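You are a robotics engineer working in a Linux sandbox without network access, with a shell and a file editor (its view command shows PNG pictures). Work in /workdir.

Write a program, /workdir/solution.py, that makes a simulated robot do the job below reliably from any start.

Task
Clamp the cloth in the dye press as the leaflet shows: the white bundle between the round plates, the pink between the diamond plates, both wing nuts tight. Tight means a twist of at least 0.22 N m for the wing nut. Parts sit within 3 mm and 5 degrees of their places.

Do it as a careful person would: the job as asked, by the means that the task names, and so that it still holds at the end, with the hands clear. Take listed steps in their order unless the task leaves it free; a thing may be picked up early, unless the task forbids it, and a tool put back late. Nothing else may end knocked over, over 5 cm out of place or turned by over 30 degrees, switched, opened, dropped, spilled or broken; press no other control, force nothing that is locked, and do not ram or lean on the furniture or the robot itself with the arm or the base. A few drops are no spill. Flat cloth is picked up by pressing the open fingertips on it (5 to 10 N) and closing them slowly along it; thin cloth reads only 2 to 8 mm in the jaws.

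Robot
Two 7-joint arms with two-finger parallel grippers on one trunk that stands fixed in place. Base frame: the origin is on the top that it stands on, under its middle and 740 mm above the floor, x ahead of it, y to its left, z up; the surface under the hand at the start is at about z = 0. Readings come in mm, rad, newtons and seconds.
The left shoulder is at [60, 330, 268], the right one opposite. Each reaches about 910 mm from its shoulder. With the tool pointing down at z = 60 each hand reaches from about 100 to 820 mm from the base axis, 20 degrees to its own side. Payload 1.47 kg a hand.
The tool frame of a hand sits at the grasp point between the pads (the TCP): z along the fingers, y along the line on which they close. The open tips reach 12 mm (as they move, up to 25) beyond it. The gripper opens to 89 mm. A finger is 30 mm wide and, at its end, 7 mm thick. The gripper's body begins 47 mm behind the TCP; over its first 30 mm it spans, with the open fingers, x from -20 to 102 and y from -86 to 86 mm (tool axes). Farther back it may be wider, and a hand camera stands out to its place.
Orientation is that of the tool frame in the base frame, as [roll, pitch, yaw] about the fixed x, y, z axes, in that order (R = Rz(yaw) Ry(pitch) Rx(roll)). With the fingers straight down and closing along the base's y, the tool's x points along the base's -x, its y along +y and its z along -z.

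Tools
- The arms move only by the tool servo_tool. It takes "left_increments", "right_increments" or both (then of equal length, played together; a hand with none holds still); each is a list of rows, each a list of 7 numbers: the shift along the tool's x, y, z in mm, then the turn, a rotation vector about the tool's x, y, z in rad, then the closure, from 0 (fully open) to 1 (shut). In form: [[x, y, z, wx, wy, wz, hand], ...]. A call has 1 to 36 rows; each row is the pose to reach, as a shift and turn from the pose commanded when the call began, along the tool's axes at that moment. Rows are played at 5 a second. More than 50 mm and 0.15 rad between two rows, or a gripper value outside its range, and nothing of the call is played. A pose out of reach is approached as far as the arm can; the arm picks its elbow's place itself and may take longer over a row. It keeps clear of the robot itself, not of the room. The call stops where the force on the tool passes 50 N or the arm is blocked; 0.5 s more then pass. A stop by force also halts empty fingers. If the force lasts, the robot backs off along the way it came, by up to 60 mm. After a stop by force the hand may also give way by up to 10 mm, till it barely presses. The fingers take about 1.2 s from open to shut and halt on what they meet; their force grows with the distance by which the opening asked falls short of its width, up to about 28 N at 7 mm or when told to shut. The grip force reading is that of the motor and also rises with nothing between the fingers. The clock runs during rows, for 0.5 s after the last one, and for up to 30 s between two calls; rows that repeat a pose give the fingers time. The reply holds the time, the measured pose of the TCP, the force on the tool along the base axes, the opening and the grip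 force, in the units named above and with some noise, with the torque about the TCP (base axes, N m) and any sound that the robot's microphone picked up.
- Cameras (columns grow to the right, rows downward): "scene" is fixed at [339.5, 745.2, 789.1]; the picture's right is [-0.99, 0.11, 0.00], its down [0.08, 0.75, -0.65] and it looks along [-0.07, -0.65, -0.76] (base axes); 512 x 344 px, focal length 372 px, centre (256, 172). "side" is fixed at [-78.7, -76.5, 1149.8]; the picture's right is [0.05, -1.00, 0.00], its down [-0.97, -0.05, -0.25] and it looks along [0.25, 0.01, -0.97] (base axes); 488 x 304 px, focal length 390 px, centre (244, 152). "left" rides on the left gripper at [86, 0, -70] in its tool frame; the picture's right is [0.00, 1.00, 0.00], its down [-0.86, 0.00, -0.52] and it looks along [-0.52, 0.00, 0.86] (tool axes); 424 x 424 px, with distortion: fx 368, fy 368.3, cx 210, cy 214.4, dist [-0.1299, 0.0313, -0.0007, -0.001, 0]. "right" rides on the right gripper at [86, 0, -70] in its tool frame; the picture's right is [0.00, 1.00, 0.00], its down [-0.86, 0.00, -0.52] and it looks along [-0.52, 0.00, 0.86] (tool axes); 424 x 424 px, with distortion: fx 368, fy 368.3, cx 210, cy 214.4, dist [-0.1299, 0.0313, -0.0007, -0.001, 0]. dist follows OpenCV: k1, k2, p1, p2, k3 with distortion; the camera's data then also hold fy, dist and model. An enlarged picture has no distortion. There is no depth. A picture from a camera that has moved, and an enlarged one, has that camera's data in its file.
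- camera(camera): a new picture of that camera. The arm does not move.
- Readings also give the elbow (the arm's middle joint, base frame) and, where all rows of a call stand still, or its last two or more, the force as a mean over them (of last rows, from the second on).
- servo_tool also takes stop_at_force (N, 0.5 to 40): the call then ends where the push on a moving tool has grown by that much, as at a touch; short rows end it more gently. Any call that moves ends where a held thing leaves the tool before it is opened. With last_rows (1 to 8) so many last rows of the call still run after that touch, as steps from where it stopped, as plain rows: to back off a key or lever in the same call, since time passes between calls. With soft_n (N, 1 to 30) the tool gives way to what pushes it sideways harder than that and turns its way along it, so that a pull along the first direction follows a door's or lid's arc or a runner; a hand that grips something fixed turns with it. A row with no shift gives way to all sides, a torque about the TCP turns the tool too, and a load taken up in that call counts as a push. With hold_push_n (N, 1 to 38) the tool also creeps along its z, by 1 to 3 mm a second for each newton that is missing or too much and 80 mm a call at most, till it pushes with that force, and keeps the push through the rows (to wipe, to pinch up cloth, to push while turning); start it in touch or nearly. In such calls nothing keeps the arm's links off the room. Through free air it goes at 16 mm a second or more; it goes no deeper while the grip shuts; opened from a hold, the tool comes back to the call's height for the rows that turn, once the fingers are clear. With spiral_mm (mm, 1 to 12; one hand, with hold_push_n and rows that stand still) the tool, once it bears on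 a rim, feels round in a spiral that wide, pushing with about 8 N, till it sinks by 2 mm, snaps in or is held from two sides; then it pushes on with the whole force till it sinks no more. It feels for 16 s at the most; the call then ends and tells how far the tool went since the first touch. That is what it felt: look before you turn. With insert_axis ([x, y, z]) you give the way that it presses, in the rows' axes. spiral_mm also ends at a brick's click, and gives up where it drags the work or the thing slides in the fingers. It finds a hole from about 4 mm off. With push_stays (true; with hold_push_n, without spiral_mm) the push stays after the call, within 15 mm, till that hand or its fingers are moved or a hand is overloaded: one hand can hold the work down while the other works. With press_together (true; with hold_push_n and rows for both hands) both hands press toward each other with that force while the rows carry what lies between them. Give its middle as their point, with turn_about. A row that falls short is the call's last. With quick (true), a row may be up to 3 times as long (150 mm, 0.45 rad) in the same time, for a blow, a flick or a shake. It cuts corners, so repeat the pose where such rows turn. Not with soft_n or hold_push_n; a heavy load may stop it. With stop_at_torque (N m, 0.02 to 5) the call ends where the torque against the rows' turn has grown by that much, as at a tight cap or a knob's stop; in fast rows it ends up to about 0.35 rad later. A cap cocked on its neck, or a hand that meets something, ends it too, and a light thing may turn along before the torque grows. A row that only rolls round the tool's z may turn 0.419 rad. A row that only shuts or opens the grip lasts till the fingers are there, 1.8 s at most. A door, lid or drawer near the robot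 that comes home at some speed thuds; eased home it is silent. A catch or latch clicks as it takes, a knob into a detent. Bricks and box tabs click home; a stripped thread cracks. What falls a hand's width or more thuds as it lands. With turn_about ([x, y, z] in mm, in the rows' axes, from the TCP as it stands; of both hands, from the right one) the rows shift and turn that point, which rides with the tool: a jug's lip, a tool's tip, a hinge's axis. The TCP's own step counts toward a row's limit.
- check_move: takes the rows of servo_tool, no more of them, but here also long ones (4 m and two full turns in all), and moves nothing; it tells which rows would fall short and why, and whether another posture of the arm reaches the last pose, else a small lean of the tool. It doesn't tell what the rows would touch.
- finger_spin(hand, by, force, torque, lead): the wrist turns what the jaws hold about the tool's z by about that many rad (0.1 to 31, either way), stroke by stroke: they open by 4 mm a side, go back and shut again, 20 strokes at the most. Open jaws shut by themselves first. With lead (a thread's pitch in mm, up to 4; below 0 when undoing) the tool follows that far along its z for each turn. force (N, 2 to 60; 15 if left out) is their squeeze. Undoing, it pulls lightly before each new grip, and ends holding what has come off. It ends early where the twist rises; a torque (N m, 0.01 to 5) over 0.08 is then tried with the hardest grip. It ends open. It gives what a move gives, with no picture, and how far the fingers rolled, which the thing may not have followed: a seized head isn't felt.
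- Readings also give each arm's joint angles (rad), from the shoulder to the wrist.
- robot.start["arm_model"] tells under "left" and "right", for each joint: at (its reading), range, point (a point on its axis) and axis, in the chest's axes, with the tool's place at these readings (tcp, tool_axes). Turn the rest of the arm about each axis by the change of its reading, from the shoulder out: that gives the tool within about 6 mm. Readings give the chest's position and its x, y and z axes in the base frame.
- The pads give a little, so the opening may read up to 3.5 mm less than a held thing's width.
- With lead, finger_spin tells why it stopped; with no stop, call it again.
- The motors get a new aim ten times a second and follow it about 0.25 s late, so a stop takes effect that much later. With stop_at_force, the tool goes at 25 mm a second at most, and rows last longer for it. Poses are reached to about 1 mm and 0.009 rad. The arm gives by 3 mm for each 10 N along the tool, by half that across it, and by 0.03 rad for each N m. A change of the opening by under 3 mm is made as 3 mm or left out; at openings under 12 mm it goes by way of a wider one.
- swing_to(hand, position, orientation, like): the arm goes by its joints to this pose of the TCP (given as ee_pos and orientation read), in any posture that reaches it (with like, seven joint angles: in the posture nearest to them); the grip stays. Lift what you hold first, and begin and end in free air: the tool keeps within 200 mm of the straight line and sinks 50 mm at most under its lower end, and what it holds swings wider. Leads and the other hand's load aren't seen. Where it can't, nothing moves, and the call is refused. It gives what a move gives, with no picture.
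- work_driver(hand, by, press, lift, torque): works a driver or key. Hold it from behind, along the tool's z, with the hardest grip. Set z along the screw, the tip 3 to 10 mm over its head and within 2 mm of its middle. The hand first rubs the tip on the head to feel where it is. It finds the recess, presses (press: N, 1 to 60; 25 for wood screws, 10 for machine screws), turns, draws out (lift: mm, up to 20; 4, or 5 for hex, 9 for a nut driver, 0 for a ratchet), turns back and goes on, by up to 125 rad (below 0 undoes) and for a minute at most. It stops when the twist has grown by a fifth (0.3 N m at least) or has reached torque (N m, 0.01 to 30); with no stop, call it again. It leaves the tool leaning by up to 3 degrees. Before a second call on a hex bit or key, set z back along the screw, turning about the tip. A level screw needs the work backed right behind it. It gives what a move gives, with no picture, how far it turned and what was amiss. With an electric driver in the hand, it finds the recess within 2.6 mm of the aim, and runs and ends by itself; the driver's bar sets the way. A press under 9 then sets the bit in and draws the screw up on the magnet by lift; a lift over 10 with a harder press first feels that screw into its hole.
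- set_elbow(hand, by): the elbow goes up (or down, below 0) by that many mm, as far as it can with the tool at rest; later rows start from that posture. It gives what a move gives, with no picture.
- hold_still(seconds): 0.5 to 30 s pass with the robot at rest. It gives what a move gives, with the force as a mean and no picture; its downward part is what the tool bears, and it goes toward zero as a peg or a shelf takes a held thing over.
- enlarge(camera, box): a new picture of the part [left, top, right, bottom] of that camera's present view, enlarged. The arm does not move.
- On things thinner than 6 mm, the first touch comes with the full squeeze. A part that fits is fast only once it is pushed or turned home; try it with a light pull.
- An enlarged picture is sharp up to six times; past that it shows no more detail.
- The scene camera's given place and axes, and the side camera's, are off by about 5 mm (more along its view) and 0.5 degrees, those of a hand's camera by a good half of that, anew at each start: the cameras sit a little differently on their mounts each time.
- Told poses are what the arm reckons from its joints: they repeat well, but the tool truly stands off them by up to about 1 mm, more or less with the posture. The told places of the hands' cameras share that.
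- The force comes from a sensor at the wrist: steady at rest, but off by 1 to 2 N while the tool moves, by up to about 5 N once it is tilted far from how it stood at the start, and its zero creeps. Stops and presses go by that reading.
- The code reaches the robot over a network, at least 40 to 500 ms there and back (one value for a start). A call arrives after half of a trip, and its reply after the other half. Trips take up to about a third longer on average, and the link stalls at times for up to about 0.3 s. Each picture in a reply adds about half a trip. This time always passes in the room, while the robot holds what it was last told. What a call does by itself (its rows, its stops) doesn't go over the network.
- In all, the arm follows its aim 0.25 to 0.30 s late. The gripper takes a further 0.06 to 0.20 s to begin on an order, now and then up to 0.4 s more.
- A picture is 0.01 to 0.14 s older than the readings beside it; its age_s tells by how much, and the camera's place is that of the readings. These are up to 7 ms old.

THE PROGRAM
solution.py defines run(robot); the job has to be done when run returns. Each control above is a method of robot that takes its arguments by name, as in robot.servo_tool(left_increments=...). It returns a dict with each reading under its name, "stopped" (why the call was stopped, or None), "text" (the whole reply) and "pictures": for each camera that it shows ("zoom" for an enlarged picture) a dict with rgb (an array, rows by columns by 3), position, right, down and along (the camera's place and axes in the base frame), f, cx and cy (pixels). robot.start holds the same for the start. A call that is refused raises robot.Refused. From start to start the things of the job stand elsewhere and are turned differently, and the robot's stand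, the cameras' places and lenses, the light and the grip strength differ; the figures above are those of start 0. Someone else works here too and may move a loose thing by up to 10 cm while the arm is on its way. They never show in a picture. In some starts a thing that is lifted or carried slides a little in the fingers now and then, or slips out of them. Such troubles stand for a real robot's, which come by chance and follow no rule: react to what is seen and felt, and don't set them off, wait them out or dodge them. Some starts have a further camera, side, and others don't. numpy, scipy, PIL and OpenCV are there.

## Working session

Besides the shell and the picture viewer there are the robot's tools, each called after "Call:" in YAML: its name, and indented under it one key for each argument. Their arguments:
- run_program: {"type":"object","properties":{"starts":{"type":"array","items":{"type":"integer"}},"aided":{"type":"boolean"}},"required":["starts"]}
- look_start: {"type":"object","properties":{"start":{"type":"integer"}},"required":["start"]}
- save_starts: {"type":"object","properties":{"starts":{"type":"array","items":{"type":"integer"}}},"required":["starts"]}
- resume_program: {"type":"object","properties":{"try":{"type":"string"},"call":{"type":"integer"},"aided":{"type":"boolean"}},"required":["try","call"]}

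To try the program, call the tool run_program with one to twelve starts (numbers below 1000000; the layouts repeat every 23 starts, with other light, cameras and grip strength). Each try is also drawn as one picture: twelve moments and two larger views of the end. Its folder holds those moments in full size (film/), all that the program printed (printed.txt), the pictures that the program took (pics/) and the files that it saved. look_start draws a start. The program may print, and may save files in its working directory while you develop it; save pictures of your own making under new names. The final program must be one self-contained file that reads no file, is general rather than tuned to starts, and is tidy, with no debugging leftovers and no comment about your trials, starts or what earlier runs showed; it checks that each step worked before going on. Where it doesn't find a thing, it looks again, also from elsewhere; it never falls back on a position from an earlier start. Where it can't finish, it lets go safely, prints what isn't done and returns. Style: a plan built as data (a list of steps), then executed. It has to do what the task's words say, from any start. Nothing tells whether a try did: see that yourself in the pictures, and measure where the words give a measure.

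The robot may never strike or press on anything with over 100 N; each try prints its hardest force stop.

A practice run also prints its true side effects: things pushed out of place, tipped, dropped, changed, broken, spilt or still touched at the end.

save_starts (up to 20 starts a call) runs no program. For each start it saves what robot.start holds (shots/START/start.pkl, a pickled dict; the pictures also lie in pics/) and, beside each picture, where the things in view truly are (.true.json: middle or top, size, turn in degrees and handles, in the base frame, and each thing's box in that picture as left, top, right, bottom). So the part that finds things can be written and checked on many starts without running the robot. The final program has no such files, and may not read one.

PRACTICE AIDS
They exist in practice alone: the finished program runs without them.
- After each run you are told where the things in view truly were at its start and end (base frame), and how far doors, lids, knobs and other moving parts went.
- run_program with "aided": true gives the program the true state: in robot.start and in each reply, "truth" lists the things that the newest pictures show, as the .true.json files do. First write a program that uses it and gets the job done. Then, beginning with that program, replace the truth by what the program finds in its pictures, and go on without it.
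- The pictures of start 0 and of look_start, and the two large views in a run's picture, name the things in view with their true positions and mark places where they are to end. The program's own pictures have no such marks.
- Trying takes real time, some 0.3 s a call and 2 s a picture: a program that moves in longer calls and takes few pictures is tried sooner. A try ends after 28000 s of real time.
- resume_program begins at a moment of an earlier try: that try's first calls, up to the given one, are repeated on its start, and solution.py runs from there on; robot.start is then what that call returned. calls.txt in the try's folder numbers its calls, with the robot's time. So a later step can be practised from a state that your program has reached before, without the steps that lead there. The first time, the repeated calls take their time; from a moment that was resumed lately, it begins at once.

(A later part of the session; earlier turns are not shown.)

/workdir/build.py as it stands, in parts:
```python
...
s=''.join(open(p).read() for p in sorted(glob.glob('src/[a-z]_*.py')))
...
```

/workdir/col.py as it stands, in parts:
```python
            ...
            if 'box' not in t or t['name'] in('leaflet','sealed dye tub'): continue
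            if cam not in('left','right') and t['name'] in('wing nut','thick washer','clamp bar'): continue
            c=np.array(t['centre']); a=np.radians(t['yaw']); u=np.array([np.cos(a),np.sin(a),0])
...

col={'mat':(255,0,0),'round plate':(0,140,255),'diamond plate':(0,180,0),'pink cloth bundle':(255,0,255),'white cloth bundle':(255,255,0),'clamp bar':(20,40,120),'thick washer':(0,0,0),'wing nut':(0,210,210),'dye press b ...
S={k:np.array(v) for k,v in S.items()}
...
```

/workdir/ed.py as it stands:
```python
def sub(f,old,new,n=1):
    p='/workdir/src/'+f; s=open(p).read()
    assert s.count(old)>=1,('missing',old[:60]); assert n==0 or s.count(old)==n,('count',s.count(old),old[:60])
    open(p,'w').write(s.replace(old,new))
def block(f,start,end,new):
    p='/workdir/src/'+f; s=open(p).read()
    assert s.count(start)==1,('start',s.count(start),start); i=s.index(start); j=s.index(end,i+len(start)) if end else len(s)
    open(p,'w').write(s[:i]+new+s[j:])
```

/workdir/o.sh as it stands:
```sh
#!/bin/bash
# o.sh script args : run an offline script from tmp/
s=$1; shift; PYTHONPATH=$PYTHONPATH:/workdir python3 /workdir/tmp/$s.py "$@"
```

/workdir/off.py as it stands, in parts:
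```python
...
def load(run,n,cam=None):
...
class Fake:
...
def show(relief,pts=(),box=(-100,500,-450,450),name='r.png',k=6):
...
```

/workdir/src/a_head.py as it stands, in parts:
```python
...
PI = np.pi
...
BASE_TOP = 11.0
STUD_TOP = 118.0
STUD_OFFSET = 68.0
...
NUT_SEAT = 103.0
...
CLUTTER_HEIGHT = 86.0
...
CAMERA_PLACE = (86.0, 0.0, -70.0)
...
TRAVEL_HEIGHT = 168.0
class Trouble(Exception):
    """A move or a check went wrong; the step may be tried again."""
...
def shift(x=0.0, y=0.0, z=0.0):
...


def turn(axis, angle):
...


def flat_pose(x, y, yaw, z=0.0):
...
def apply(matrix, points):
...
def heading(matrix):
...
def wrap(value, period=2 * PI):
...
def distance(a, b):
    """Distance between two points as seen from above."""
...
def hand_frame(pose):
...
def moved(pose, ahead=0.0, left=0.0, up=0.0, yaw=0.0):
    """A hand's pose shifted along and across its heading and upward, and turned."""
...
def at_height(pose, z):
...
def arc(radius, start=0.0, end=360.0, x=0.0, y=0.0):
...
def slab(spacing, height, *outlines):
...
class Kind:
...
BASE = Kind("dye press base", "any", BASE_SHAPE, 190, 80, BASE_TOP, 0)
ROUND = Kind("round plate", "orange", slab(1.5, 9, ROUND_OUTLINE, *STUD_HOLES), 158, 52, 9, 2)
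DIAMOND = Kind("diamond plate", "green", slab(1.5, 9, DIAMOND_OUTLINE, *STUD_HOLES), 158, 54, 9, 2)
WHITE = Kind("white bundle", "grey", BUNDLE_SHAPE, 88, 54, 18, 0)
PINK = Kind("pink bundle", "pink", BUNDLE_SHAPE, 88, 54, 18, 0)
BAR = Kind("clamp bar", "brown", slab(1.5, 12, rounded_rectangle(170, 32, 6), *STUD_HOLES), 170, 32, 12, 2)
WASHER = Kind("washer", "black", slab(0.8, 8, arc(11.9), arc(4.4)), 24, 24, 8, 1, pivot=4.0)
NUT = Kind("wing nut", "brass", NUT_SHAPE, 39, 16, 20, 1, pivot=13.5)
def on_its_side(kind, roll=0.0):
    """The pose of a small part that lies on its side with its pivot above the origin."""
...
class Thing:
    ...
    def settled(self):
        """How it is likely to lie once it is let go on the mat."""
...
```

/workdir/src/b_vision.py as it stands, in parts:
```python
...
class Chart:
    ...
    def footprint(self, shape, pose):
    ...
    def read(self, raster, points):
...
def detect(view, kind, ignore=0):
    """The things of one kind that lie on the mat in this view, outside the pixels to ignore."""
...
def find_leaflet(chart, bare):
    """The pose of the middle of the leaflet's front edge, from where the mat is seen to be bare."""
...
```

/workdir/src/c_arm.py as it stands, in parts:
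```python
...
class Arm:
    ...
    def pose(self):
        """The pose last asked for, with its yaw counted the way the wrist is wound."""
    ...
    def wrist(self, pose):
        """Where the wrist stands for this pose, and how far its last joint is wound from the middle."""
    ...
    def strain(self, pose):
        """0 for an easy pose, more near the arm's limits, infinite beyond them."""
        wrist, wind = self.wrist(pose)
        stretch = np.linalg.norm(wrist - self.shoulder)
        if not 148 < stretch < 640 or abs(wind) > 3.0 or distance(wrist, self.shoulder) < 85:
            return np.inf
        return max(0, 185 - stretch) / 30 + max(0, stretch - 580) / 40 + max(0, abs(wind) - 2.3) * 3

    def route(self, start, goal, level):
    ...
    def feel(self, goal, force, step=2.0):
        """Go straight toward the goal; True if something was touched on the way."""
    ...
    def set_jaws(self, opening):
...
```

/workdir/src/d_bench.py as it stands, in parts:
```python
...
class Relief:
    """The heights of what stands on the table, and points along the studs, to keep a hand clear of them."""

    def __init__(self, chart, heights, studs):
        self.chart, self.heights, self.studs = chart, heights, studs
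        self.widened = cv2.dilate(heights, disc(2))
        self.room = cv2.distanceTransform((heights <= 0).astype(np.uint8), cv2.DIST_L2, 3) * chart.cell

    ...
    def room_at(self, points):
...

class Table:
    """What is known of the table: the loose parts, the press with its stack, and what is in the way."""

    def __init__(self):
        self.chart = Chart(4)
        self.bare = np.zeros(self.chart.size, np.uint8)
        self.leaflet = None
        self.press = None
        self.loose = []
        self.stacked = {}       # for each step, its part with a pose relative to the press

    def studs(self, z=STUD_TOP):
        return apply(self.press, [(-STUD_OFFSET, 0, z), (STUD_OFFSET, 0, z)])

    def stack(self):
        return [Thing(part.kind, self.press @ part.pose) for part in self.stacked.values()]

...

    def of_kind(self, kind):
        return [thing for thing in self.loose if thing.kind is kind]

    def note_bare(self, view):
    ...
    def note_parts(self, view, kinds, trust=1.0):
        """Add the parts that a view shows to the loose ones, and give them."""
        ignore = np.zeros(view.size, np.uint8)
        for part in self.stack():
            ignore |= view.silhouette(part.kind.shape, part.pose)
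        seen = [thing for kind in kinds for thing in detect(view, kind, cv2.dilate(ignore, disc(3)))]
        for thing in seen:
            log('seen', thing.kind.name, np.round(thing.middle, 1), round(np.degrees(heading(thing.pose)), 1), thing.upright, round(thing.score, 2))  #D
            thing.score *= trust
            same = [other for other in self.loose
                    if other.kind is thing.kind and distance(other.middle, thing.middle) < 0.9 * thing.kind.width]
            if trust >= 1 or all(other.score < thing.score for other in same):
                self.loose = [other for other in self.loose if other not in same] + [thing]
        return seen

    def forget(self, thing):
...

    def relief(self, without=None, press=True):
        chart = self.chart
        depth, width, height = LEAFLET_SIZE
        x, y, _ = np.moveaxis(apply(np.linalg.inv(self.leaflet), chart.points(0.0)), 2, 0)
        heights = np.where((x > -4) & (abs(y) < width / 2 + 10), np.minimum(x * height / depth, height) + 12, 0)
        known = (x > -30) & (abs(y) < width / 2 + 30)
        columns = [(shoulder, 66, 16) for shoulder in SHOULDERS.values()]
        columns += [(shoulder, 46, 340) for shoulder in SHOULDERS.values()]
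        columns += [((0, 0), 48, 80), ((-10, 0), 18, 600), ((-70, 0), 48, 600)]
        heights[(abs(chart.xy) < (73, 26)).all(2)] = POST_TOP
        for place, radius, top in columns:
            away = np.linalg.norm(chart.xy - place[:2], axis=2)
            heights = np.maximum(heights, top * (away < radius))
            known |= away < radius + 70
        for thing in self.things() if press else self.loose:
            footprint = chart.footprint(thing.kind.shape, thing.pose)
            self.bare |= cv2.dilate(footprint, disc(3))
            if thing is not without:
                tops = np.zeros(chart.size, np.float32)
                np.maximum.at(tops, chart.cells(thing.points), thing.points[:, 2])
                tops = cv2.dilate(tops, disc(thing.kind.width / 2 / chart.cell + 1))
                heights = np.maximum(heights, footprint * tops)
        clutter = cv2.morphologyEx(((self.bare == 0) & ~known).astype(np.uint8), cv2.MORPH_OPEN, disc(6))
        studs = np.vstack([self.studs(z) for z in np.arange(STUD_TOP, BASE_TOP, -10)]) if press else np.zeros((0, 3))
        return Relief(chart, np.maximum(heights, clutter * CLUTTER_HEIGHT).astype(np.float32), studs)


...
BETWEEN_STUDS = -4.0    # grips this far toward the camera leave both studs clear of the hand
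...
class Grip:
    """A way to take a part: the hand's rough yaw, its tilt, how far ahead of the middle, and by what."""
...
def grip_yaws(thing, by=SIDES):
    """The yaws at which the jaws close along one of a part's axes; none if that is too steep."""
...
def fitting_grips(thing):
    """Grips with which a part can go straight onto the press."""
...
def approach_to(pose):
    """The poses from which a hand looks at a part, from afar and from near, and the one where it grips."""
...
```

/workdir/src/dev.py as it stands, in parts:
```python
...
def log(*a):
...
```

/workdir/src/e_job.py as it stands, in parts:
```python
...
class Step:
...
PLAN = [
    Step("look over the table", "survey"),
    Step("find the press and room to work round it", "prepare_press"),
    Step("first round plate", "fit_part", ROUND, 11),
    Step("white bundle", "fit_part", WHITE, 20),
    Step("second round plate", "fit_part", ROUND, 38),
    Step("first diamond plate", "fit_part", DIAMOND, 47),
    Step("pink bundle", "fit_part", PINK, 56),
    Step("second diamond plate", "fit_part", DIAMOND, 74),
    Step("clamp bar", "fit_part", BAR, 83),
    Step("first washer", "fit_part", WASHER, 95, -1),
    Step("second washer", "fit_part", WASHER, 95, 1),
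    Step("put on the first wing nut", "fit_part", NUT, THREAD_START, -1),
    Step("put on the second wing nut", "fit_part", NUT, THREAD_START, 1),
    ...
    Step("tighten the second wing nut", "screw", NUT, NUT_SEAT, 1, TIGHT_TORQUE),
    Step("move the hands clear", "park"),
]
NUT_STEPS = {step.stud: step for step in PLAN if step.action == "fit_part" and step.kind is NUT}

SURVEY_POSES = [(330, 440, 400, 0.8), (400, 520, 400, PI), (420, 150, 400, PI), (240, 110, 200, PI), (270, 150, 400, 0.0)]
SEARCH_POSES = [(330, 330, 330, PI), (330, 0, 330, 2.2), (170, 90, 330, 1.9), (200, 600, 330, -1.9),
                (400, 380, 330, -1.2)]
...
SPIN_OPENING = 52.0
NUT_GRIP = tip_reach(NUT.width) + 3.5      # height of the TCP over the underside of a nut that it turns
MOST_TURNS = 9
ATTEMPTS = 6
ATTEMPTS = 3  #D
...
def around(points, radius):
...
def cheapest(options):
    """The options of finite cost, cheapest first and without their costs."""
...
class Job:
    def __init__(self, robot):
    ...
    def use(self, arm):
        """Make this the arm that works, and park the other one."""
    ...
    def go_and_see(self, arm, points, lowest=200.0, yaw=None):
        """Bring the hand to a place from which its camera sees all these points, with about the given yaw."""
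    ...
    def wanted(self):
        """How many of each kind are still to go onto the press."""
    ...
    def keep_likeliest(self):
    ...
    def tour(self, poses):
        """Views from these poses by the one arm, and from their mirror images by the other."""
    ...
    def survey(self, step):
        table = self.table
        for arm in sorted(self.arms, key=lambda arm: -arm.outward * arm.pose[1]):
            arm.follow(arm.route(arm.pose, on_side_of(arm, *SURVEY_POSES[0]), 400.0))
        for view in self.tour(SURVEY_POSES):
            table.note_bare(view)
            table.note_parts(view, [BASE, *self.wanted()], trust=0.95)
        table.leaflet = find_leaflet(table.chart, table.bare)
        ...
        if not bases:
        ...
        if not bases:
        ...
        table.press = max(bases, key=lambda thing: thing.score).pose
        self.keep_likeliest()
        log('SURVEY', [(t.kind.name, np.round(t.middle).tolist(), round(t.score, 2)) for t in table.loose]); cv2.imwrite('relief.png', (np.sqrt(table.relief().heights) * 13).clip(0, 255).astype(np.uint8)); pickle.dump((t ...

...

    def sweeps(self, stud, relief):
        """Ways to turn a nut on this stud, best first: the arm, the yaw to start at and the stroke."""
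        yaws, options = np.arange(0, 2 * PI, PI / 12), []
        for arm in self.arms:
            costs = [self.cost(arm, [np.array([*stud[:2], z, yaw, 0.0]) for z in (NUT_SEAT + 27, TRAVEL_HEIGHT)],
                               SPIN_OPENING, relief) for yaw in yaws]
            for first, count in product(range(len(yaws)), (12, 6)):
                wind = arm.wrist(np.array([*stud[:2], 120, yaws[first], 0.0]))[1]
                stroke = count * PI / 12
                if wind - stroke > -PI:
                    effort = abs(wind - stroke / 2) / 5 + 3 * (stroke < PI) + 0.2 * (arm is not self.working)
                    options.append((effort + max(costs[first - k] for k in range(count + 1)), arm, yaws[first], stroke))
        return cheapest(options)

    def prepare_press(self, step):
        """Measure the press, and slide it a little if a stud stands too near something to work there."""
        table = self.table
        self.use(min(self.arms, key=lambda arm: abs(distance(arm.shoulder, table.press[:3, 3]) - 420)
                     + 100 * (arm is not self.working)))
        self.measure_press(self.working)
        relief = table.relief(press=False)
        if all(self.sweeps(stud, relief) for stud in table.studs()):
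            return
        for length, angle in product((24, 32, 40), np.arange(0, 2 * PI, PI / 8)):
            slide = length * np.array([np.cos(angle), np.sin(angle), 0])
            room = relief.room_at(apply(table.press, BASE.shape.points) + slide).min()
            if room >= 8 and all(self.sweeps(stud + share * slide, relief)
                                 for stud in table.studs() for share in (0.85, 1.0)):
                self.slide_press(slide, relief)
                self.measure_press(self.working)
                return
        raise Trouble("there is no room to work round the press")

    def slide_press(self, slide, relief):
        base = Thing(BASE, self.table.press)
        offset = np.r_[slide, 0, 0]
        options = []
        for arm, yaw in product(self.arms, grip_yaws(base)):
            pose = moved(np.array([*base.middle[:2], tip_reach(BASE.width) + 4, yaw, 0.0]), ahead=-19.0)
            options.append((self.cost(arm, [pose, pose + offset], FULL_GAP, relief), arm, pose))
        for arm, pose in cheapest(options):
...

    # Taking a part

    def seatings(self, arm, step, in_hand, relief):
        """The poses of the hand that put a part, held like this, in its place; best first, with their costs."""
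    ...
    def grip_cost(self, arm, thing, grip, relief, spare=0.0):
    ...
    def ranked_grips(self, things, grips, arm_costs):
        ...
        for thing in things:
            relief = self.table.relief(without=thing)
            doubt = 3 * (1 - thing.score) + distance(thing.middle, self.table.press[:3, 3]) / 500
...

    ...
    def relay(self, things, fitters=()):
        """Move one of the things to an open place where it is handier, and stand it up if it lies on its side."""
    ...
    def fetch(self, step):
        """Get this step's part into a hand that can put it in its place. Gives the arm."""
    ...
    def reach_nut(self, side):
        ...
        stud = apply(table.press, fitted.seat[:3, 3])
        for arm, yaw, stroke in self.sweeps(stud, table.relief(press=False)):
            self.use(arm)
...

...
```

```bash
cd /workdir; cat > tmp/e1.py <<'E'
from ed import *
sub('a_head.py','''ROUND = Kind("round''','''STUD = Kind("stud", "any", slab(3, STUD_TOP, arc(4.5)), 9, 9, STUD_TOP, 0)
ROUND = Kind("round''')
sub('c_arm.py','''        return max(0, 185 - stretch) / 30 + max(0, stretch - 580) / 40 + max(0, abs(wind) - 2.3) * 3
''','''        berth = min(distance(pose, self.other.shoulder),
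                    distance(moved(pose, ahead=-CAMERA_PLACE[0]), self.other.shoulder) + 35)
        excesses = (185 - stretch) / 30, (stretch - 580) / 40, (abs(wind) - 2.3) * 3, (205 - berth) / 10
        return sum(max(0, excess) for excess in excesses)
''')
block('d_bench.py','    def stack(self):','    def of_kind','''    def press_parts(self):
        studs = [Thing(STUD, shift(*foot)) for foot in self.studs(0.0)]
        stack = [Thing(part.kind, self.press @ part.pose) for part in self.stacked.values()]
        return [Thing(BASE, self.press), *studs, *stack]

    def things(self):
        return self.press_parts() + self.loose

''')
sub('d_bench.py','for part in self.stack():','for part in self.press_parts():')
sub('d_bench.py','''        self.press = None
''','''        self.press = None
        self.home = None        # where the press stood at first
        self.kept_free = []     # poses of the press that no part may be put in the way of
''')
sub('d_bench.py','''    def __init__(self, chart, heights, studs):''','''    def __init__(self, chart, heights, studs, kept_free):''')
sub('d_bench.py','''cv2.distanceTransform((heights <= 0).astype(np.uint8), cv2.DIST_L2, 3)''','''cv2.distanceTransform((heights + kept_free <= 0).astype(np.uint8), cv2.DIST_L2, 3)''')
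sub('d_bench.py','''    def relief(self, without=None, press=True):''','''    def relief(self, without=(), press=True):''')
sub('d_bench.py','if thing is not without:','if thing not in without:')
sub('d_bench.py','''        return Relief(chart, np.maximum(heights, clutter * CLUTTER_HEIGHT).astype(np.float32), studs)''','''        kept_free = sum(chart.footprint(BASE.shape, pose) for pose in self.kept_free)
        return Relief(chart, np.maximum(heights, clutter * CLUTTER_HEIGHT).astype(np.float32), studs, kept_free)''')
sub('d_bench.py','''        return apply(self.press, [(-STUD_OFFSET, 0, z), (STUD_OFFSET, 0, z)])''','''        return studs_of(self.press, z)''')
sub('d_bench.py','''class Table:''','''def studs_of(press, z=STUD_TOP):
    return apply(press, [(-STUD_OFFSET, 0, z), (STUD_OFFSET, 0, z)])


def towed(press, index, angle, length):
    """The poses that the press goes through when it is pulled by one stud, at this angle to its length."""
    sign, poses = 2 * index - 1, [press]
    step = sign * 5 * (press @ turn("z", angle))[:3, 0]
    for _ in range(round(length / 5)):
        studs = studs_of(poses[-1])
        lead = studs[index] + step
        dx, dy, _ = sign * (lead - studs[1 - index])
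        poses.append(flat_pose(*lead[:2], np.arctan2(dy, dx)) @ shift(-sign * STUD_OFFSET))
    return poses


class Table:''')
sub('e_job.py','without=thing','without=[thing]',0)
block('e_job.py','        for view in self.tour(SURVEY_POSES):\n            table.note_bare','        self.keep_likeliest()\n        log','''        views = list(self.tour(SURVEY_POSES))
        bases = ([base for view in views for base in detect(view, BASE)]
                 or [base for view in self.tour(SEARCH_POSES) for base in detect(view, BASE)])
        for t in bases: log('seen base', np.round(t.middle, 1), round(t.score, 2))  #D
        if not bases:
            raise Trouble("the press is not to be seen")
        table.press = table.home = max(bases, key=lambda thing: thing.score).pose
        for view in views:
            table.note_bare(view)
            table.note_parts(view, self.wanted(), trust=0.95)
        table.leaflet = find_leaflet(table.chart, table.bare)
''')
block('e_job.py','    def sweeps(self','    # Taking a part','''    def sweeps(self, stud, relief):
        """Ways to turn a nut on this stud: the cost, the arm, the yaw to start at and the stroke."""
        yaws, options = np.arange(0, 2 * PI, PI / 12), []
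        for arm in self.arms:
            poses = [np.array([*stud[:2], NUT_SEAT + NUT_GRIP, yaw, 0.0]) for yaw in yaws]
            costs = [self.cost(arm, [pose, at_height(pose, TRAVEL_HEIGHT)], SPIN_OPENING, relief) for pose in poses]
            for first, count in product(range(len(yaws)), (12, 6)):
                wind, stroke = arm.wrist(poses[first])[1], count * PI / 12
                if wind - stroke > -PI:
                    effort = abs(wind - stroke / 2) / 5 + 3 * (stroke < PI) + 0.2 * (arm is not self.working)
                    options.append((effort + max(costs[first - k] for k in range(count + 1)), arm, yaws[first], stroke))
        return options

    def awkwardness(self, press, relief):
        """How hard it is to work at the press if it stands like this."""
        plate = Thing(ROUND, press @ shift(z=BASE_TOP))
        stacking = min(self.grip_cost(arm, plate, grip, relief) for arm in self.arms for grip in fitting_grips(plate))
        return max(stacking, *(min(cost for cost, *_ in self.sweeps(stud, relief)) for stud in studs_of(press)))

    def best_tow(self, relief):
        """The stud to pull the press by, the poses that it goes through and the parts in its way; None if no need."""
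        table, options = self.table, []
        present = self.awkwardness(table.press, relief)
        log('AWKWARD', round(present, 2))  #D
        for index, angle, length in product((0, 1), np.radians(np.arange(-45, 46, 15)), (25, 35, 60, 80, 100, 120)):
            path = towed(table.press, index, angle, length)
            rooms = [relief.room_at(Thing(BASE, pose).points).min() for pose in path]
            if present > AWKWARD and min(rooms[4:]) >= 4:
                in_way = [thing for thing in table.loose if any(covers(pose, thing) for pose in path[1:])]
                cost = max(self.awkwardness(pose, relief) for pose in path[-2:])
                if cost < min(present, 9) - 0.5:
                    options.append((cost + length / 80 + abs(angle) / 2 + 0.4 * len(in_way), index, path, in_way))
        return next(iter(cheapest(options)), None)

    def prepare_press(self, step):
        """Measure the press, and slide it if it stands too near something to work there."""
        table = self.table
        for _ in range(8):
            self.use(min(self.arms, key=lambda arm: abs(distance(arm.shoulder, table.press[:3, 3]) - 420)
                         + 100 * (arm is not self.working)))
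            self.measure_press(self.working)
            tow = self.best_tow(table.relief(without=table.loose, press=False))
            if tow is None:
                return
            index, table.kept_free, in_way = tow
            log('TOW', index, np.round(studs_of(table.kept_free[-1])), [t.kind.name for t in in_way])  #D
            if in_way:
                self.relay(in_way[:1])
            else:
                ends = [studs_of(pose, STUD_GRIP)[index] for pose in (table.press, table.kept_free[-1])]
                self.slide_press([[np.r_[end, yaw, 0.0] for end in ends] for yaw in np.arange(0, 2 * PI, PI / 6)], STUD)
        raise Trouble("there is no room to work round the press")

    def slide_press(self, ways, kind):
        """Take the press by a part of this kind at the first pose of one of the ways, and slide it to the second."""
        relief, gap = self.table.relief(press=False), kind.width + 20
        options = [(self.cost(arm, [start, end, at_height(start, TRAVEL_HEIGHT)], gap, relief)
                    + abs(arm.wrist(start)[1]) / 10 + 0.3 * (arm is not self.working), arm, start, end)
                   for arm, (start, end) in product(self.arms, ways)]
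        for arm, start, end in cheapest(options):
            self.use(arm)
            if self.can_visit(arm, [at_height(start, TRAVEL_HEIGHT), start, end]):
                arm.opening = gap
                self.travel(arm, at_height(start, TRAVEL_HEIGHT))
                if arm.feel(start, 4.0, 5.0):
                    raise Trouble("the hand met the press")
                arm.set_jaws(0.0)
                if abs(arm.gap - kind.width) > 5:
                    raise Trouble("the fingers missed the press")
                arm.feel(end, 25.0, 4.0)
                self.let_go(arm)
                return self.withdraw(arm)
        raise Trouble("neither hand can slide the press")

    def return_press(self, step):
        """Slide the press back if it has come far from where it stood."""
        table = self.table
        for _ in range(3):
            back = np.r_[table.home[:3, 3] - table.press[:3, 3], wrap(heading(table.home) - heading(table.press)), 0.0]
            excess = max(np.hypot(*back[:2]) / NEAR_HOME, abs(back[3]) / 0.45)
            if excess < 1:
                return
            bar = Thing(BAR, table.press @ BAR_STEP.seat)
            starts = [Grip(yaw, rise=1.5).pose(bar) for yaw in grip_yaws(bar)]
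            self.slide_press([(start, start + back * (1 - 0.85 / excess)) for start in starts], BAR)
            self.measure_press(self.working)
        raise Trouble("the press does not slide back")

''')
sub('d_bench.py','''class Table:''','''def covers(press, thing):
    """Whether the press's base, standing like this, would come too near a loose part."""
    points = apply(np.linalg.inv(press), thing.points)
    return bool((abs(points[:, :2]) < (BASE.length / 2 + 10, BASE.width / 2 + 7)).all(1).any())


class Table:''')
sub('e_job.py','for arm, yaw, stroke in self.sweeps(stud, table.relief(press=False)):','for arm, yaw, stroke in cheapest(self.sweeps(stud, table.relief(press=False))):')
sub('e_job.py','''    Step("move the hands clear"''','''    Step("leave the press where it stood", "return_press"),
    Step("move the hands clear"''')
sub('e_job.py','''NUT_STEPS = {''','''BAR_STEP = next(step for step in PLAN if step.kind is BAR)
NUT_STEPS = {''')
sub('e_job.py','''MOST_TURNS = 9
''','''STUD_GRIP = STUD_TOP - 28
AWKWARD = 1.5           # cost of working at the press above which it is slid to a better place
NEAR_HOME = 45.0
MOST_TURNS = 9
''')
E
PYTHONPATH=. python3 tmp/e1.py; python3 build.py dev; cat > tmp/dry.py <<'E'
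from off import *
import json,sys,time
from multiprocessing import Pool
K={'round plate':ROUND,'diamond plate':DIAMOND,'white cloth bundle':WHITE,'pink cloth bundle':PINK,'clamp bar':BAR,'thick washer':WASHER,'wing nut':NUT}
def dry(s):
    out=[]
    S.log=lambda *a: out.append(' '.join(str(x) for x in a).replace('\n','')) if a[0] in('AWKWARD','TOW') else None
    T={}
    for k in (s,s+23):
        for f in glob.glob('/workdir/shots/%d/pics/*.true.json'%k):
            for t in json.load(open(f))['things']: T[t['name']+str(np.round(np.array(t['centre'])/8))]=t
    class J(Job):
        def measure_press(j,arm): j.go_and_see(arm,around(j.table.studs(),7))
        def park(j,step=None): pass
        def travel(j,arm,goal): j.goal=goal
        def can_visit(j,*a): return True
        def let_go(j,a): pass
        def withdraw(j,a): pass
        def pick(j,arm,thing,grip):
            p=grip.pose(thing); j.table.forget(thing); arm.held=Thing(thing.kind,np.linalg.inv(hand_frame(p))@thing.pose)
            out.append('%s:%s%s(%.1f)'%(arm.side[0],thing.kind.name[:5],'/%.2f'%grip.tilt if grip.tilt else '',max(arm.strain(q) for q in approach_to(p)))); return True
        def set_down(j,arm,place):
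            j.table.loose.append(Thing(arm.held.kind,hand_frame(place)@arm.held.pose).settled()); arm.held=None; out.append('>mat')
        def slide_press(j,ways,kind):
            relief=j.table.relief(press=False)
            o=min(((j.cost(a,[p,q,at_height(p,168)],kind.width+20,relief),a.side,p,q) for a in j.arms for p,q in ways),key=lambda o:o[0])
            out.append('SLIDE %s %s %.1f by %s'%(kind.name,o[1],o[0],np.round(o[3]-o[2],2)[[0,1,3]]))
            j.table.press=j.table.kept_free[-1] if kind is STUD else hand_frame(o[3])@np.linalg.inv(hand_frame(o[2]))@j.table.press
    j=J(Fake(s)); t=j.table; t.bare[:]=1; t.bare[t.chart.xy[...,0]<-70]=0
    for a in j.arms: a.follow=lambda p:None
    for x in T.values():
        c=x['centre']; yaw=np.radians(x['yaw'])
        if x['name'] in K:
            k=K[x['name']]; p=turn('z',yaw)@(on_its_side(k) if x['tilt']>45 else np.eye(4))
            th=Thing(k,shift(*(c-Thing(k,p).middle)[:2])@p)
            if all(distance(o.middle,th.middle)>10 for o in t.loose): t.loose.append(th)
        elif 'base' in x['name']: t.press=t.home=flat_pose(*c[:2],yaw)
        elif 'leaflet' in x['name']: t.leaflet=flat_pose(*c[:2],yaw+PI/2)@shift(-95)
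        else: t.bare[np.linalg.norm(t.chart.xy-c[:2],axis=2)<42]=0
    t0=time.process_time(); n=len(t.loose)
    try:
        j.prepare_press(None); out.append('%.0fs'%(time.process_time()-t0))
        for step in PLAN:
            if step.action=='fit_part':
                arm=j.fetch(step); se=j.seatings(arm,step,arm.held.pose,t.relief(press=False)); out.append('>%.1f'%se[0][0] if se else '>NOSEAT')
                t.stacked[step]=Thing(step.kind,step.seat); arm.held=None
        j.return_press(None)
    except Exception as e: out.append('FAIL %r'%e)
    return '%d [%d] '%(s,n)+' '.join(out).replace('(0.0)','').replace(' >','>')
with Pool(4) as p:
    for r in p.imap(dry,[int(a) for a in sys.argv[1:]] or range(23)): print(r)
E
nproc; time ./o.sh dry
```

```text
2015 lines 101362 bytes
2
0 [11] FAIL ValueError('min() iterable argument is empty')
1 [11] FAIL ValueError('min() iterable argument is empty')
2 [11] FAIL ValueError('min() iterable argument is empty')
3 [11] FAIL ValueError('min() iterable argument is empty')
4 [11] FAIL ValueError('min() iterable argument is empty')
5 [11] FAIL ValueError('min() iterable argument is empty')
6 [11] FAIL ValueError('min() iterable argument is empty')
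7 [11] FAIL ValueError('min() iterable argument is empty')
8 [11] FAIL ValueError('min() iterable argument is empty')
9 [11] FAIL ValueError('min() iterable argument is empty')
10 [11] FAIL ValueError('min() iterable argument is empty')
11 [11] FAIL ValueError('min() iterable argument is empty')
12 [11] FAIL ValueError('min() iterable argument is empty')
13 [11] FAIL ValueError('min() iterable argument is empty')
14 [11] FAIL ValueError('min() iterable argument is empty')
15 [11] FAIL ValueError('min() iterable argument is empty')
16 [11] FAIL ValueError('min() iterable argument is empty')
17 [11] FAIL ValueError('min() iterable argument is empty')
18 [11] FAIL ValueError('min() iterable argument is empty')
19 [11] FAIL ValueError('min() iterable argument is empty')
20 [11] FAIL ValueError('min() iterable argument is empty')
21 [11] FAIL ValueError('min() iterable argument is empty')
22 [11] FAIL ValueError('min() iterable argument is empty')
real	0m4.178s
user	0m7.403s
sys	0m0.480s
```

```bash
cd /workdir; cat > tmp/e1.py <<'E'
from ed import *
sub('e_job.py','''        stacking = min(self.grip_cost(arm, plate, grip, relief) for arm in self.arms for grip in fitting_grips(plate))
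''','''        stacking = min(self.grip_cost(arm, plate, Grip(yaw, ahead=BETWEEN_STUDS), relief)
                       for arm, yaw in product(self.arms, grip_yaws(plate)))
''')
E
PYTHONPATH=. python3 tmp/e1.py; python3 build.py dev; sed -i 's/Pool(4)/Pool(2)/' tmp/dry.py; time OMP_NUM_THREADS=1 ./o.sh dry
```

```text
2016 lines 101410 bytes
0 [11] AWKWARD 0.19 0s l:round>0.1 l:white>0.1 r:round(7.6)>0.1 r:diamo>0.1 r:pink (0.6)>0.1 l:diamo(5.3)>0.1 l:clamp>0.1 l:washe>0.1 r:washe>0.0 r:wing >0.0 r:wing >mat r:wing /0.95>mat r:wing >0.0
1 [11] AWKWARD 0.1 0s r:round(2.2)>0.0 l:white>0.1 r:round(3.6)>0.0 r:diamo>0.0 r:pink /0.80(0.8)>mat r:pink >0.0 l:diamo(5.5)>0.1 l:clamp>0.1 l:washe>0.0 l:washe/-0.25>mat l:washe>0.0 l:wing >0.0 r:wing /0.95>mat r:wing >0.0
2 [11] AWKWARD 0.3 0s l:round>0.0 l:white>0.0 l:round/0.80(1.3)>mat l:round>0.0 l:diamo>0.0 r:pink >0.0 l:diamo(0.2)>0.0 l:clamp>0.0 r:washe>0.0 r:washe>0.0 r:wing /0.95>mat r:wing >0.0 r:wing >mat l:wing /0.95>mat l:wing >0.0
3 [11] AWKWARD 0.1 0s r:round>0.0 l:white>0.1 r:round(1.3)>0.0 r:diamo>0.0 r:pink >0.0 l:diamo(5.6)>0.1 l:clamp>0.1 l:washe>0.0 l:washe/0.80(1.4)>mat l:washe>0.0 l:wing >0.0 l:wing >mat r:wing /0.95>mat r:wing >0.0
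4 [11] AWKWARD 0.13 0s l:round>0.1 l:white(0.8)>0.1 r:round(2.5)>0.1 r:diamo>0.1 r:pink /-0.25>mat r:pink >0.1 l:diamo(4.3)>0.1 l:clamp>0.1 l:washe>0.0 r:washe(0.3)>0.0 r:wing >0.0 l:wing /0.95>mat l:wing >0.0
5 [11] AWKWARD 0.11 0s l:round>0.0 l:white(1.0)>0.0 r:round(1.1)>0.0 r:diamo>0.0 r:pink >0.0 l:diamo(1.3)>0.0 l:clamp(1.1)>0.0 l:washe>0.0 l:washe>0.0 l:wing >0.0 l:wing >mat l:wing /0.95>mat l:wing >0.0
6 [11] AWKWARD 0.2 0s l:round>0.0 l:white>0.0 r:round(2.1)>0.0 r:diamo>0.0 r:pink /-0.45(0.8)>mat r:pink >0.0 l:diamo(8.1)>0.0 FAIL Trouble('the clamp bar is out of reach')
7 [11] AWKWARD 5.02 TOW 0 [[228. 114. 118.] [219. 250. 118.]] [] SLIDE stud left 0.0 by [  1.74 -24.94   0.  ] AWKWARD 1.36 5s l:round>1.3 l:white>1.3 l:round/-0.45(0.3)>mat r:round>0.3 r:diamo>0.3 l:pink (1.5)>0.9 l:diamo>mat r:diamo>0.3 r:clamp>0.3 r:washe(0.1)>0.0 l:washe>mat r:washe>2.7 r:wing >0.0 l:wing /0.95(1.8)>mat l:wing >1.0
8 [11] AWKWARD 0.57 0s r:round(0.2)>0.1 l:white/0.80(0.5)>mat l:white>0.0 l:round/0.80(1.5)>mat l:round>0.0 l:diamo(0.4)>0.0 r:pink (0.6)>0.1 l:diamo(6.5)>0.0 l:clamp>0.0 r:washe>0.1 r:washe>0.0 r:wing >0.1 r:wing >0.0
9 [11] AWKWARD inf TOW 0 [[183. -75. 118.] [128.  49. 118.]] [] SLIDE stud left 0.0 by [ 10.17 -22.84   0.  ] AWKWARD 0.08 6s r:round>0.1 l:white>0.0 r:round(5.8)>0.1 l:diamo(0.6)>0.0 r:pink (0.8)>0.1 l:diamo(6.9)>0.0 l:clamp>0.0 l:washe>0.0 l:washe(0.3)>0.0 l:wing >0.0 l:wing >mat r:wing /0.95>mat r:wing >0.0
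10 [11] AWKWARD 1.19 0s l:round>0.1 r:white>mat l:white>0.1 l:round>mat l:round>0.1 r:diamo(0.8)>1.2 r:pink /-0.25>mat l:pink >0.1 r:diamo/-0.45(0.7)>mat l:diamo>0.1 r:clamp>0.6 r:washe>0.0 r:washe>1.2 r:wing >0.0 l:wing /0.95>mat r:wing >0.9
11 [11] AWKWARD 0.19 0s r:round(1.0)>0.1 l:white(1.0)>0.1 r:round(7.7)>0.1 r:diamo>0.1 l:pink (2.7)>0.1 l:diamo>0.1 l:clamp>0.1 l:washe>0.0 l:washe>0.0 l:wing >0.0 l:wing >0.0
12 [11] AWKWARD 0.08 0s l:round>0.0 l:white>0.0 r:round(0.6)>0.1 r:diamo>0.1 r:pink >0.1 l:diamo(3.5)>0.0 l:clamp>0.0 r:washe(1.2)>0.0 l:washe/-0.45>mat l:washe>0.0 l:wing >0.0 l:wing >0.0
13 [11] AWKWARD 0.22 0s r:round>0.0 l:white/-0.25(0.1)>mat l:white>0.0 r:round(9.0)>0.0 l:diamo>0.0 l:pink (5.9)>0.0 l:diamo(5.2)>0.0 l:clamp>0.0 r:washe(0.5)>0.0 r:washe/0.62(0.4)>mat r:washe>0.0 r:wing >0.0 r:wing >0.0
14 [11] AWKWARD 0.11 0s r:round>0.0 l:white(0.6)>0.0 r:round(3.8)>0.0 r:diamo>0.0 r:pink /-0.45>mat r:pink >0.0 l:diamo(2.9)>0.0 l:clamp>0.0 r:washe>0.0 r:washe/0.25>mat r:washe>0.0 r:wing >0.0 r:wing >0.0
15 [11] AWKWARD 0.22 0s l:round(0.1)>0.1 l:white/-0.25>mat l:white>0.1 l:round/0.80(0.9)>mat l:round>0.1 l:diamo>0.1 l:pink (6.9)>0.1 l:diamo(0.5)>0.1 l:clamp>0.1 l:washe>0.0 l:washe>0.1 l:wing >0.0 r:wing /0.95>mat r:wing >0.0
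16 [11] AWKWARD 0.09 0s l:round>0.0 l:white/-0.25>mat l:white>0.0 r:round(1.6)>0.1 r:diamo>0.1 r:pink /0.62(0.1)>mat r:pink >0.1 l:diamo(4.8)>0.0 l:clamp>0.0 l:washe>0.0 r:washe(6.7)>0.0 r:wing >0.0 r:wing /0.95(0.2)>mat r:wing >0.0
17 [11] AWKWARD 0.1 0s l:round>0.0 l:white(0.9)>0.0 r:round(1.1)>0.0 r:diamo>0.0 r:pink (1.1)>0.0 l:diamo(2.5)>0.0 l:clamp>0.0 l:washe>0.0 r:washe(8.9)>0.0 r:wing >0.0 r:wing >mat l:wing /0.95>mat l:wing >0.0
18 [11] AWKWARD inf TOW 1 [[ 103. -132.  118.] [ 140.   -2.  118.]] ['round plate'] l:round>mat AWKWARD inf 3s l:round>4.8 l:white/-0.25(0.3)>mat l:white>4.8 l:round>4.8 l:diamo(5.9)>4.8 r:pink >mat l:pink (0.7)>4.8 r:diamo(0.3)>mat l:diamo(0.4)>4.8 l:clamp>4.8 FAIL Trouble('neither arm gets to the press')
19 [11] AWKWARD 1.1 0s l:round>0.0 r:white>1.2 l:round>0.0 r:diamo(0.5)>1.0 r:pink >0.9 r:diamo/-0.45>mat l:diamo>0.0 l:clamp(6.5)>0.0 l:washe>0.0 r:washe>1.1 r:wing >0.0 r:wing >0.8
20 [11] AWKWARD 0.22 0s l:round>0.1 l:white>0.1 r:round(6.4)>0.0 r:diamo>0.0 r:pink >0.0 l:diamo(1.9)>0.1 l:clamp>0.1 l:washe>0.2 l:washe>0.0 l:wing >0.0 l:wing >0.0
21 [11] AWKWARD 0.39 0s l:round>0.0 r:white(3.7)>0.0 r:round(0.3)>0.0 r:diamo(0.7)>0.0 r:pink /-0.25>mat r:pink >0.0 r:diamo/0.80(1.3)>mat r:diamo>0.0 r:clamp/-0.25>mat r:clamp>0.0 r:washe>0.0 l:washe>0.0 l:wing >0.0 r:wing /0.95>mat r:wing >0.1
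22 [11] AWKWARD 0.14 0s l:round>0.1 r:white(0.9)>0.1 r:round(0.4)>0.1 r:diamo(0.6)>0.1 r:pink >0.1 l:diamo(6.5)>0.1 l:clamp>0.1 l:washe>0.0 l:washe>0.0 r:wing /0.95(0.4)>mat r:wing >0.0 r:wing >mat l:wing /0.95>mat l:wing >0.0
real	0m29.578s
user	0m58.002s
sys	0m0.207s
```

```bash
cd /workdir; cat > tmp/e1.py <<'E'
from ed import *
sub('e_job.py','''        plate = Thing(ROUND, press @ shift(z=BASE_TOP))
''','''        if relief.room_at(studs_of(press)).min() < NUT.length / 2 + 12:
            return np.inf
        plate = Thing(ROUND, press @ shift(z=BASE_TOP))
''')
sub('e_job.py','''            self.measure_press(self.working)
            tow =''','''            self.measure_press(self.working)
            table.kept_free = []
            tow =''')
block('c_arm.py','        if not 148 < stretch','        excesses','''        berth = min(distance(pose, self.other.shoulder),
                    distance(moved(pose, ahead=-CAMERA_PLACE[0]), self.other.shoulder) + 35)
        if not 148 < stretch < 640 or abs(wind) > 3.0 or distance(wrist, self.shoulder) < 85 or berth < 165:
            return np.inf
''')
E
PYTHONPATH=. python3 tmp/e1.py; python3 build.py dev; python3 - <<'E'
p='/workdir/tmp/dry.py'; s=open(p).read()
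s=s.replace("def can_visit(j,*a): return True","def can_visit(j,a,*v): return all(min(distance(p,a.other.shoulder),distance(moved(p,ahead=-86),a.other.shoulder)+35,distance(a.wrist(p)[0],a.other.shoulder))>205 for l in v for p in l)")
s=s.replace("out.append('FAIL %r'%e)","out.append('FAIL %r'%e); out.append(str([(x['name'],x['centre'],x['yaw']) for x in T.values() if x['name'][:4] in ('leaf',step.kind.name[:4])])); show(t.relief(),box=(-100,640,-600,600),name='r%d.png'%s,k=3)")
open(p,'w').write(s)
E
OMP_NUM_THREADS=1 ./o.sh dry | sed 's/>0\.[0-3]//g'; grep leaflet runs/016_start6/log.txt; grep -A12 'STEP clamp' runs/016_start6/log.txt | grep 'PICK\|recog' | cut -c1-200
```

```text
2019 lines 101556 bytes
0 [11] AWKWARD inf TOW 1 [[115. -33. 118.] [251. -36. 118.]] [] SLIDE stud left 0.0 by [25.   -0.44  0.  ] AWKWARD 0.18 3s l:round l:white l:round/-0.45(0.8)>mat l:round l:diamo r:pink (0.6) r:diamo/-0.45(0.1)>mat r:diamo r:clamp l:washe r:washe r:wing  r:wing >mat r:wing /0.95>mat r:wing 
1 [11] AWKWARD 0.1 0s l:round/-0.25>mat l:round l:white l:round/0.45(0.6)>mat l:round l:diamo r:pink /0.80(0.8)>mat r:pink  r:diamo/0.80(0.5)>mat r:diamo r:clamp r:washe r:washe/0.25>mat r:washe r:wing  r:wing /0.95>mat r:wing 
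2 [11] AWKWARD 0.3 0s l:round l:white l:round/0.80(1.3)>mat l:round l:diamo r:pink  l:diamo/-0.25>mat l:diamo l:clamp r:washe r:washe r:wing /0.95>mat r:wing  r:wing >mat r:wing >mat r:wing >mat r:wing >mat r:wing >mat r:wing >mat r:wing >mat r:wing >mat r:wing >mat r:wing >mat r:wing >mat r:wing >mat FAIL Trouble('the wing nut could not be taken') [('wing nut', [349.0, 102.0, 8.0], -2.0), ('wing nut', [313.0, 19.0, 8.0], -70.0), ('leaflet', [598.0, 116.0, 133.0], -87.0)]
3 [11] AWKWARD 0.1 0s r:round l:white r:round>mat r:round r:diamo r:pink  r:diamo/0.45(1.5)>mat r:diamo r:clamp(0.3) r:washe l:washe/0.80(1.4)>mat l:washe l:wing  l:wing >mat r:wing /0.95>mat r:wing 
4 [11] AWKWARD 0.13 0s l:round l:white(0.8) l:round/-0.45>mat l:round l:diamo r:pink /-0.25>mat r:pink  r:diamo/-0.45>mat r:diamo r:clamp r:washe l:washe/-0.25(0.1)>mat l:washe l:wing  l:wing /0.95>mat l:wing 
5 [11] AWKWARD 0.11 0s l:round l:white(1.0) r:round>mat r:round r:diamo r:pink  l:diamo(1.3) l:clamp(1.1) l:washe l:washe l:wing  l:wing >mat l:wing /0.95>mat l:wing 
6 [11] AWKWARD 0.2 0s l:round l:white r:round(2.1) r:diamo r:pink /-0.45(0.8)>mat r:pink  r:diamo/0.80(1.3)>mat r:diamo FAIL Trouble('the clamp bar is out of reach') [('clamp bar', [-31.0, -160.0, 6.0], -107.0), ('leaflet', [534.0, -2.0, 133.0], -87.0)]
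7 [11] AWKWARD 5.02 TOW 0 [[228. 114. 118.] [219. 250. 118.]] [] SLIDE stud left 0.0 by [  1.74 -24.94   0.  ] AWKWARD 1.36 5s l:round>1.3 l:white>1.3 l:round/-0.45(0.3)>mat l:round>1.1 l:diamo>1.1 r:pink /-0.45>mat l:pink >0.9 l:diamo>mat l:diamo>0.7 l:clamp>0.5 l:washe l:washe>mat r:washe>mat r:washe>mat r:washe>mat r:washe>mat r:washe>mat r:washe>mat r:washe>mat r:washe>mat r:washe>mat r:washe>mat r:washe>mat FAIL Trouble('the washer could not be taken') [('leaflet', [588.0, 153.0, 133.0], -94.0)]
8 [11] AWKWARD 0.57 0s r:round(0.2) l:white/0.80(0.5)>mat l:white l:round/0.80(1.5)>mat l:round l:diamo(0.9) r:pink (0.6) r:diamo/-0.25(0.8)>mat r:diamo r:clamp r:washe r:washe r:wing  r:wing 
9 [11] AWKWARD inf TOW 0 [[183. -75. 118.] [128.  49. 118.]] [] SLIDE stud left 0.0 by [ 10.17 -22.84   0.  ] AWKWARD 0.08 5s r:round l:white l:round/-0.45(1.0)>mat l:round l:diamo>mat l:diamo r:pink (0.8) r:diamo/0.45(2.1)>mat r:diamo r:clamp r:washe r:washe r:wing  r:wing >mat l:wing /0.95(0.1)>mat l:wing 
10 [11] AWKWARD 1.19 0s l:round r:white>mat l:white l:round>mat l:round r:diamo(0.8)>1.2 r:pink /-0.25>mat l:pink  r:diamo/-0.45(0.7)>mat l:diamo r:clamp>0.6 r:washe r:washe>1.2 r:wing  l:wing /0.95>mat r:wing >0.9
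11 [11] AWKWARD 0.19 0s r:round(1.0) l:white(1.0) l:round/-0.45(0.9)>mat l:round l:diamo r:pink /-0.25>mat r:pink  l:diamo l:clamp l:washe l:washe l:wing  l:wing 
12 [11] AWKWARD 0.08 0s l:round l:white r:round(1.7) r:diamo r:pink  r:diamo/-0.45>mat r:diamo r:clamp l:washe/-0.45>mat l:washe l:washe/0.45(0.2)>mat l:washe l:wing  l:wing 
13 [11] AWKWARD 0.22 0s r:round l:white/-0.25(0.1)>mat l:white l:round/0.62(1.6)>mat l:round l:diamo r:pink /0.62(0.7)>mat r:pink  r:diamo/-0.45>mat r:diamo r:clamp r:washe/0.62(0.4)>mat r:washe l:washe/0.62(0.1)>mat l:washe l:wing  l:wing 
14 [11] AWKWARD 0.11 0s r:round l:white(0.6) l:round/-0.45>mat l:round l:diamo r:pink /-0.45>mat r:pink  r:diamo/0.25(1.3)>mat r:diamo r:clamp r:washe r:washe/0.25>mat r:washe r:wing  r:wing 
15 [11] AWKWARD 0.22 0s l:round(0.1) l:white/-0.25>mat l:white l:round/0.80(0.9)>mat l:round l:diamo r:pink /-0.45(1.0)>mat r:pink  l:diamo(0.5) l:clamp l:washe l:washe l:wing  r:wing /0.95>mat r:wing 
16 [11] AWKWARD 0.09 0s l:round l:white/-0.25>mat l:white r:round>mat r:round r:diamo r:pink /0.62(0.1)>mat r:pink  r:diamo/-0.45(0.5)>mat r:diamo r:clamp r:washe l:washe/-0.45(0.8)>mat l:washe l:wing  l:wing >mat l:wing /0.95>mat l:wing 
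17 [11] AWKWARD 0.1 0s l:round l:white(0.9) r:round(1.7) r:diamo r:pink (1.1) r:diamo/-0.45>mat r:diamo r:clamp r:washe l:washe/-0.45(1.2)>mat l:washe l:wing  l:wing >mat r:wing /0.95>mat r:wing 
18 [11] AWKWARD inf TOW 1 [[ 103. -132.  118.] [ 140.   -2.  118.]] ['round plate'] l:round>mat AWKWARD inf TOW 1 [[ 103. -132.  118.] [ 140.   -2.  118.]] [] SLIDE stud left 0.0 by [27.56 96.13  0.  ] AWKWARD 0.78 4s l:round l:white/-0.25(0.3)>mat l:white l:round r:diamo(0.3) r:pink  r:diamo/0.80(0.5)>mat r:diamo r:clamp l:washe>mat l:washe>mat l:washe>mat l:washe>mat l:washe>mat l:washe>mat l:washe>mat l:washe>mat l:washe>mat l:washe>mat l:washe>mat l:washe>mat FAIL Trouble('the washer could not be taken') [('leaflet', [578.0, -184.0, 133.0], -90.0)]
19 [11] AWKWARD 1.1 0s l:round r:white>1.2 l:round r:diamo(0.5)>1.0 r:pink >0.9 r:diamo/-0.45>mat l:diamo r:clamp/0.25(1.7)>mat l:clamp l:washe r:washe>1.1 r:wing  r:wing >0.8
20 [11] AWKWARD 0.22 0s l:round l:white l:round/0.62(1.0)>mat l:round l:diamo l:pink  l:diamo(1.9) l:clamp l:washe l:washe l:wing  l:wing 
21 [11] AWKWARD 0.39 0s l:round l:white/-0.45>mat l:white l:round(1.1) r:diamo(0.7) r:pink /-0.25>mat r:pink  r:diamo/0.80(1.3)>mat r:diamo r:clamp/-0.25>mat r:clamp r:washe l:washe l:wing  r:wing /0.95>mat r:wing 
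22 [11] AWKWARD 0.14 0s l:round r:white(0.9) r:round(0.4) r:diamo(0.6) r:pink  r:diamo/0.80(0.7)>mat r:diamo r:clamp r:washe l:washe r:wing /0.95(0.4)>mat r:wing  r:wing >mat l:wing /0.95>mat l:wing 
leaflet [  0.88 440.    -4.     0.05]
```

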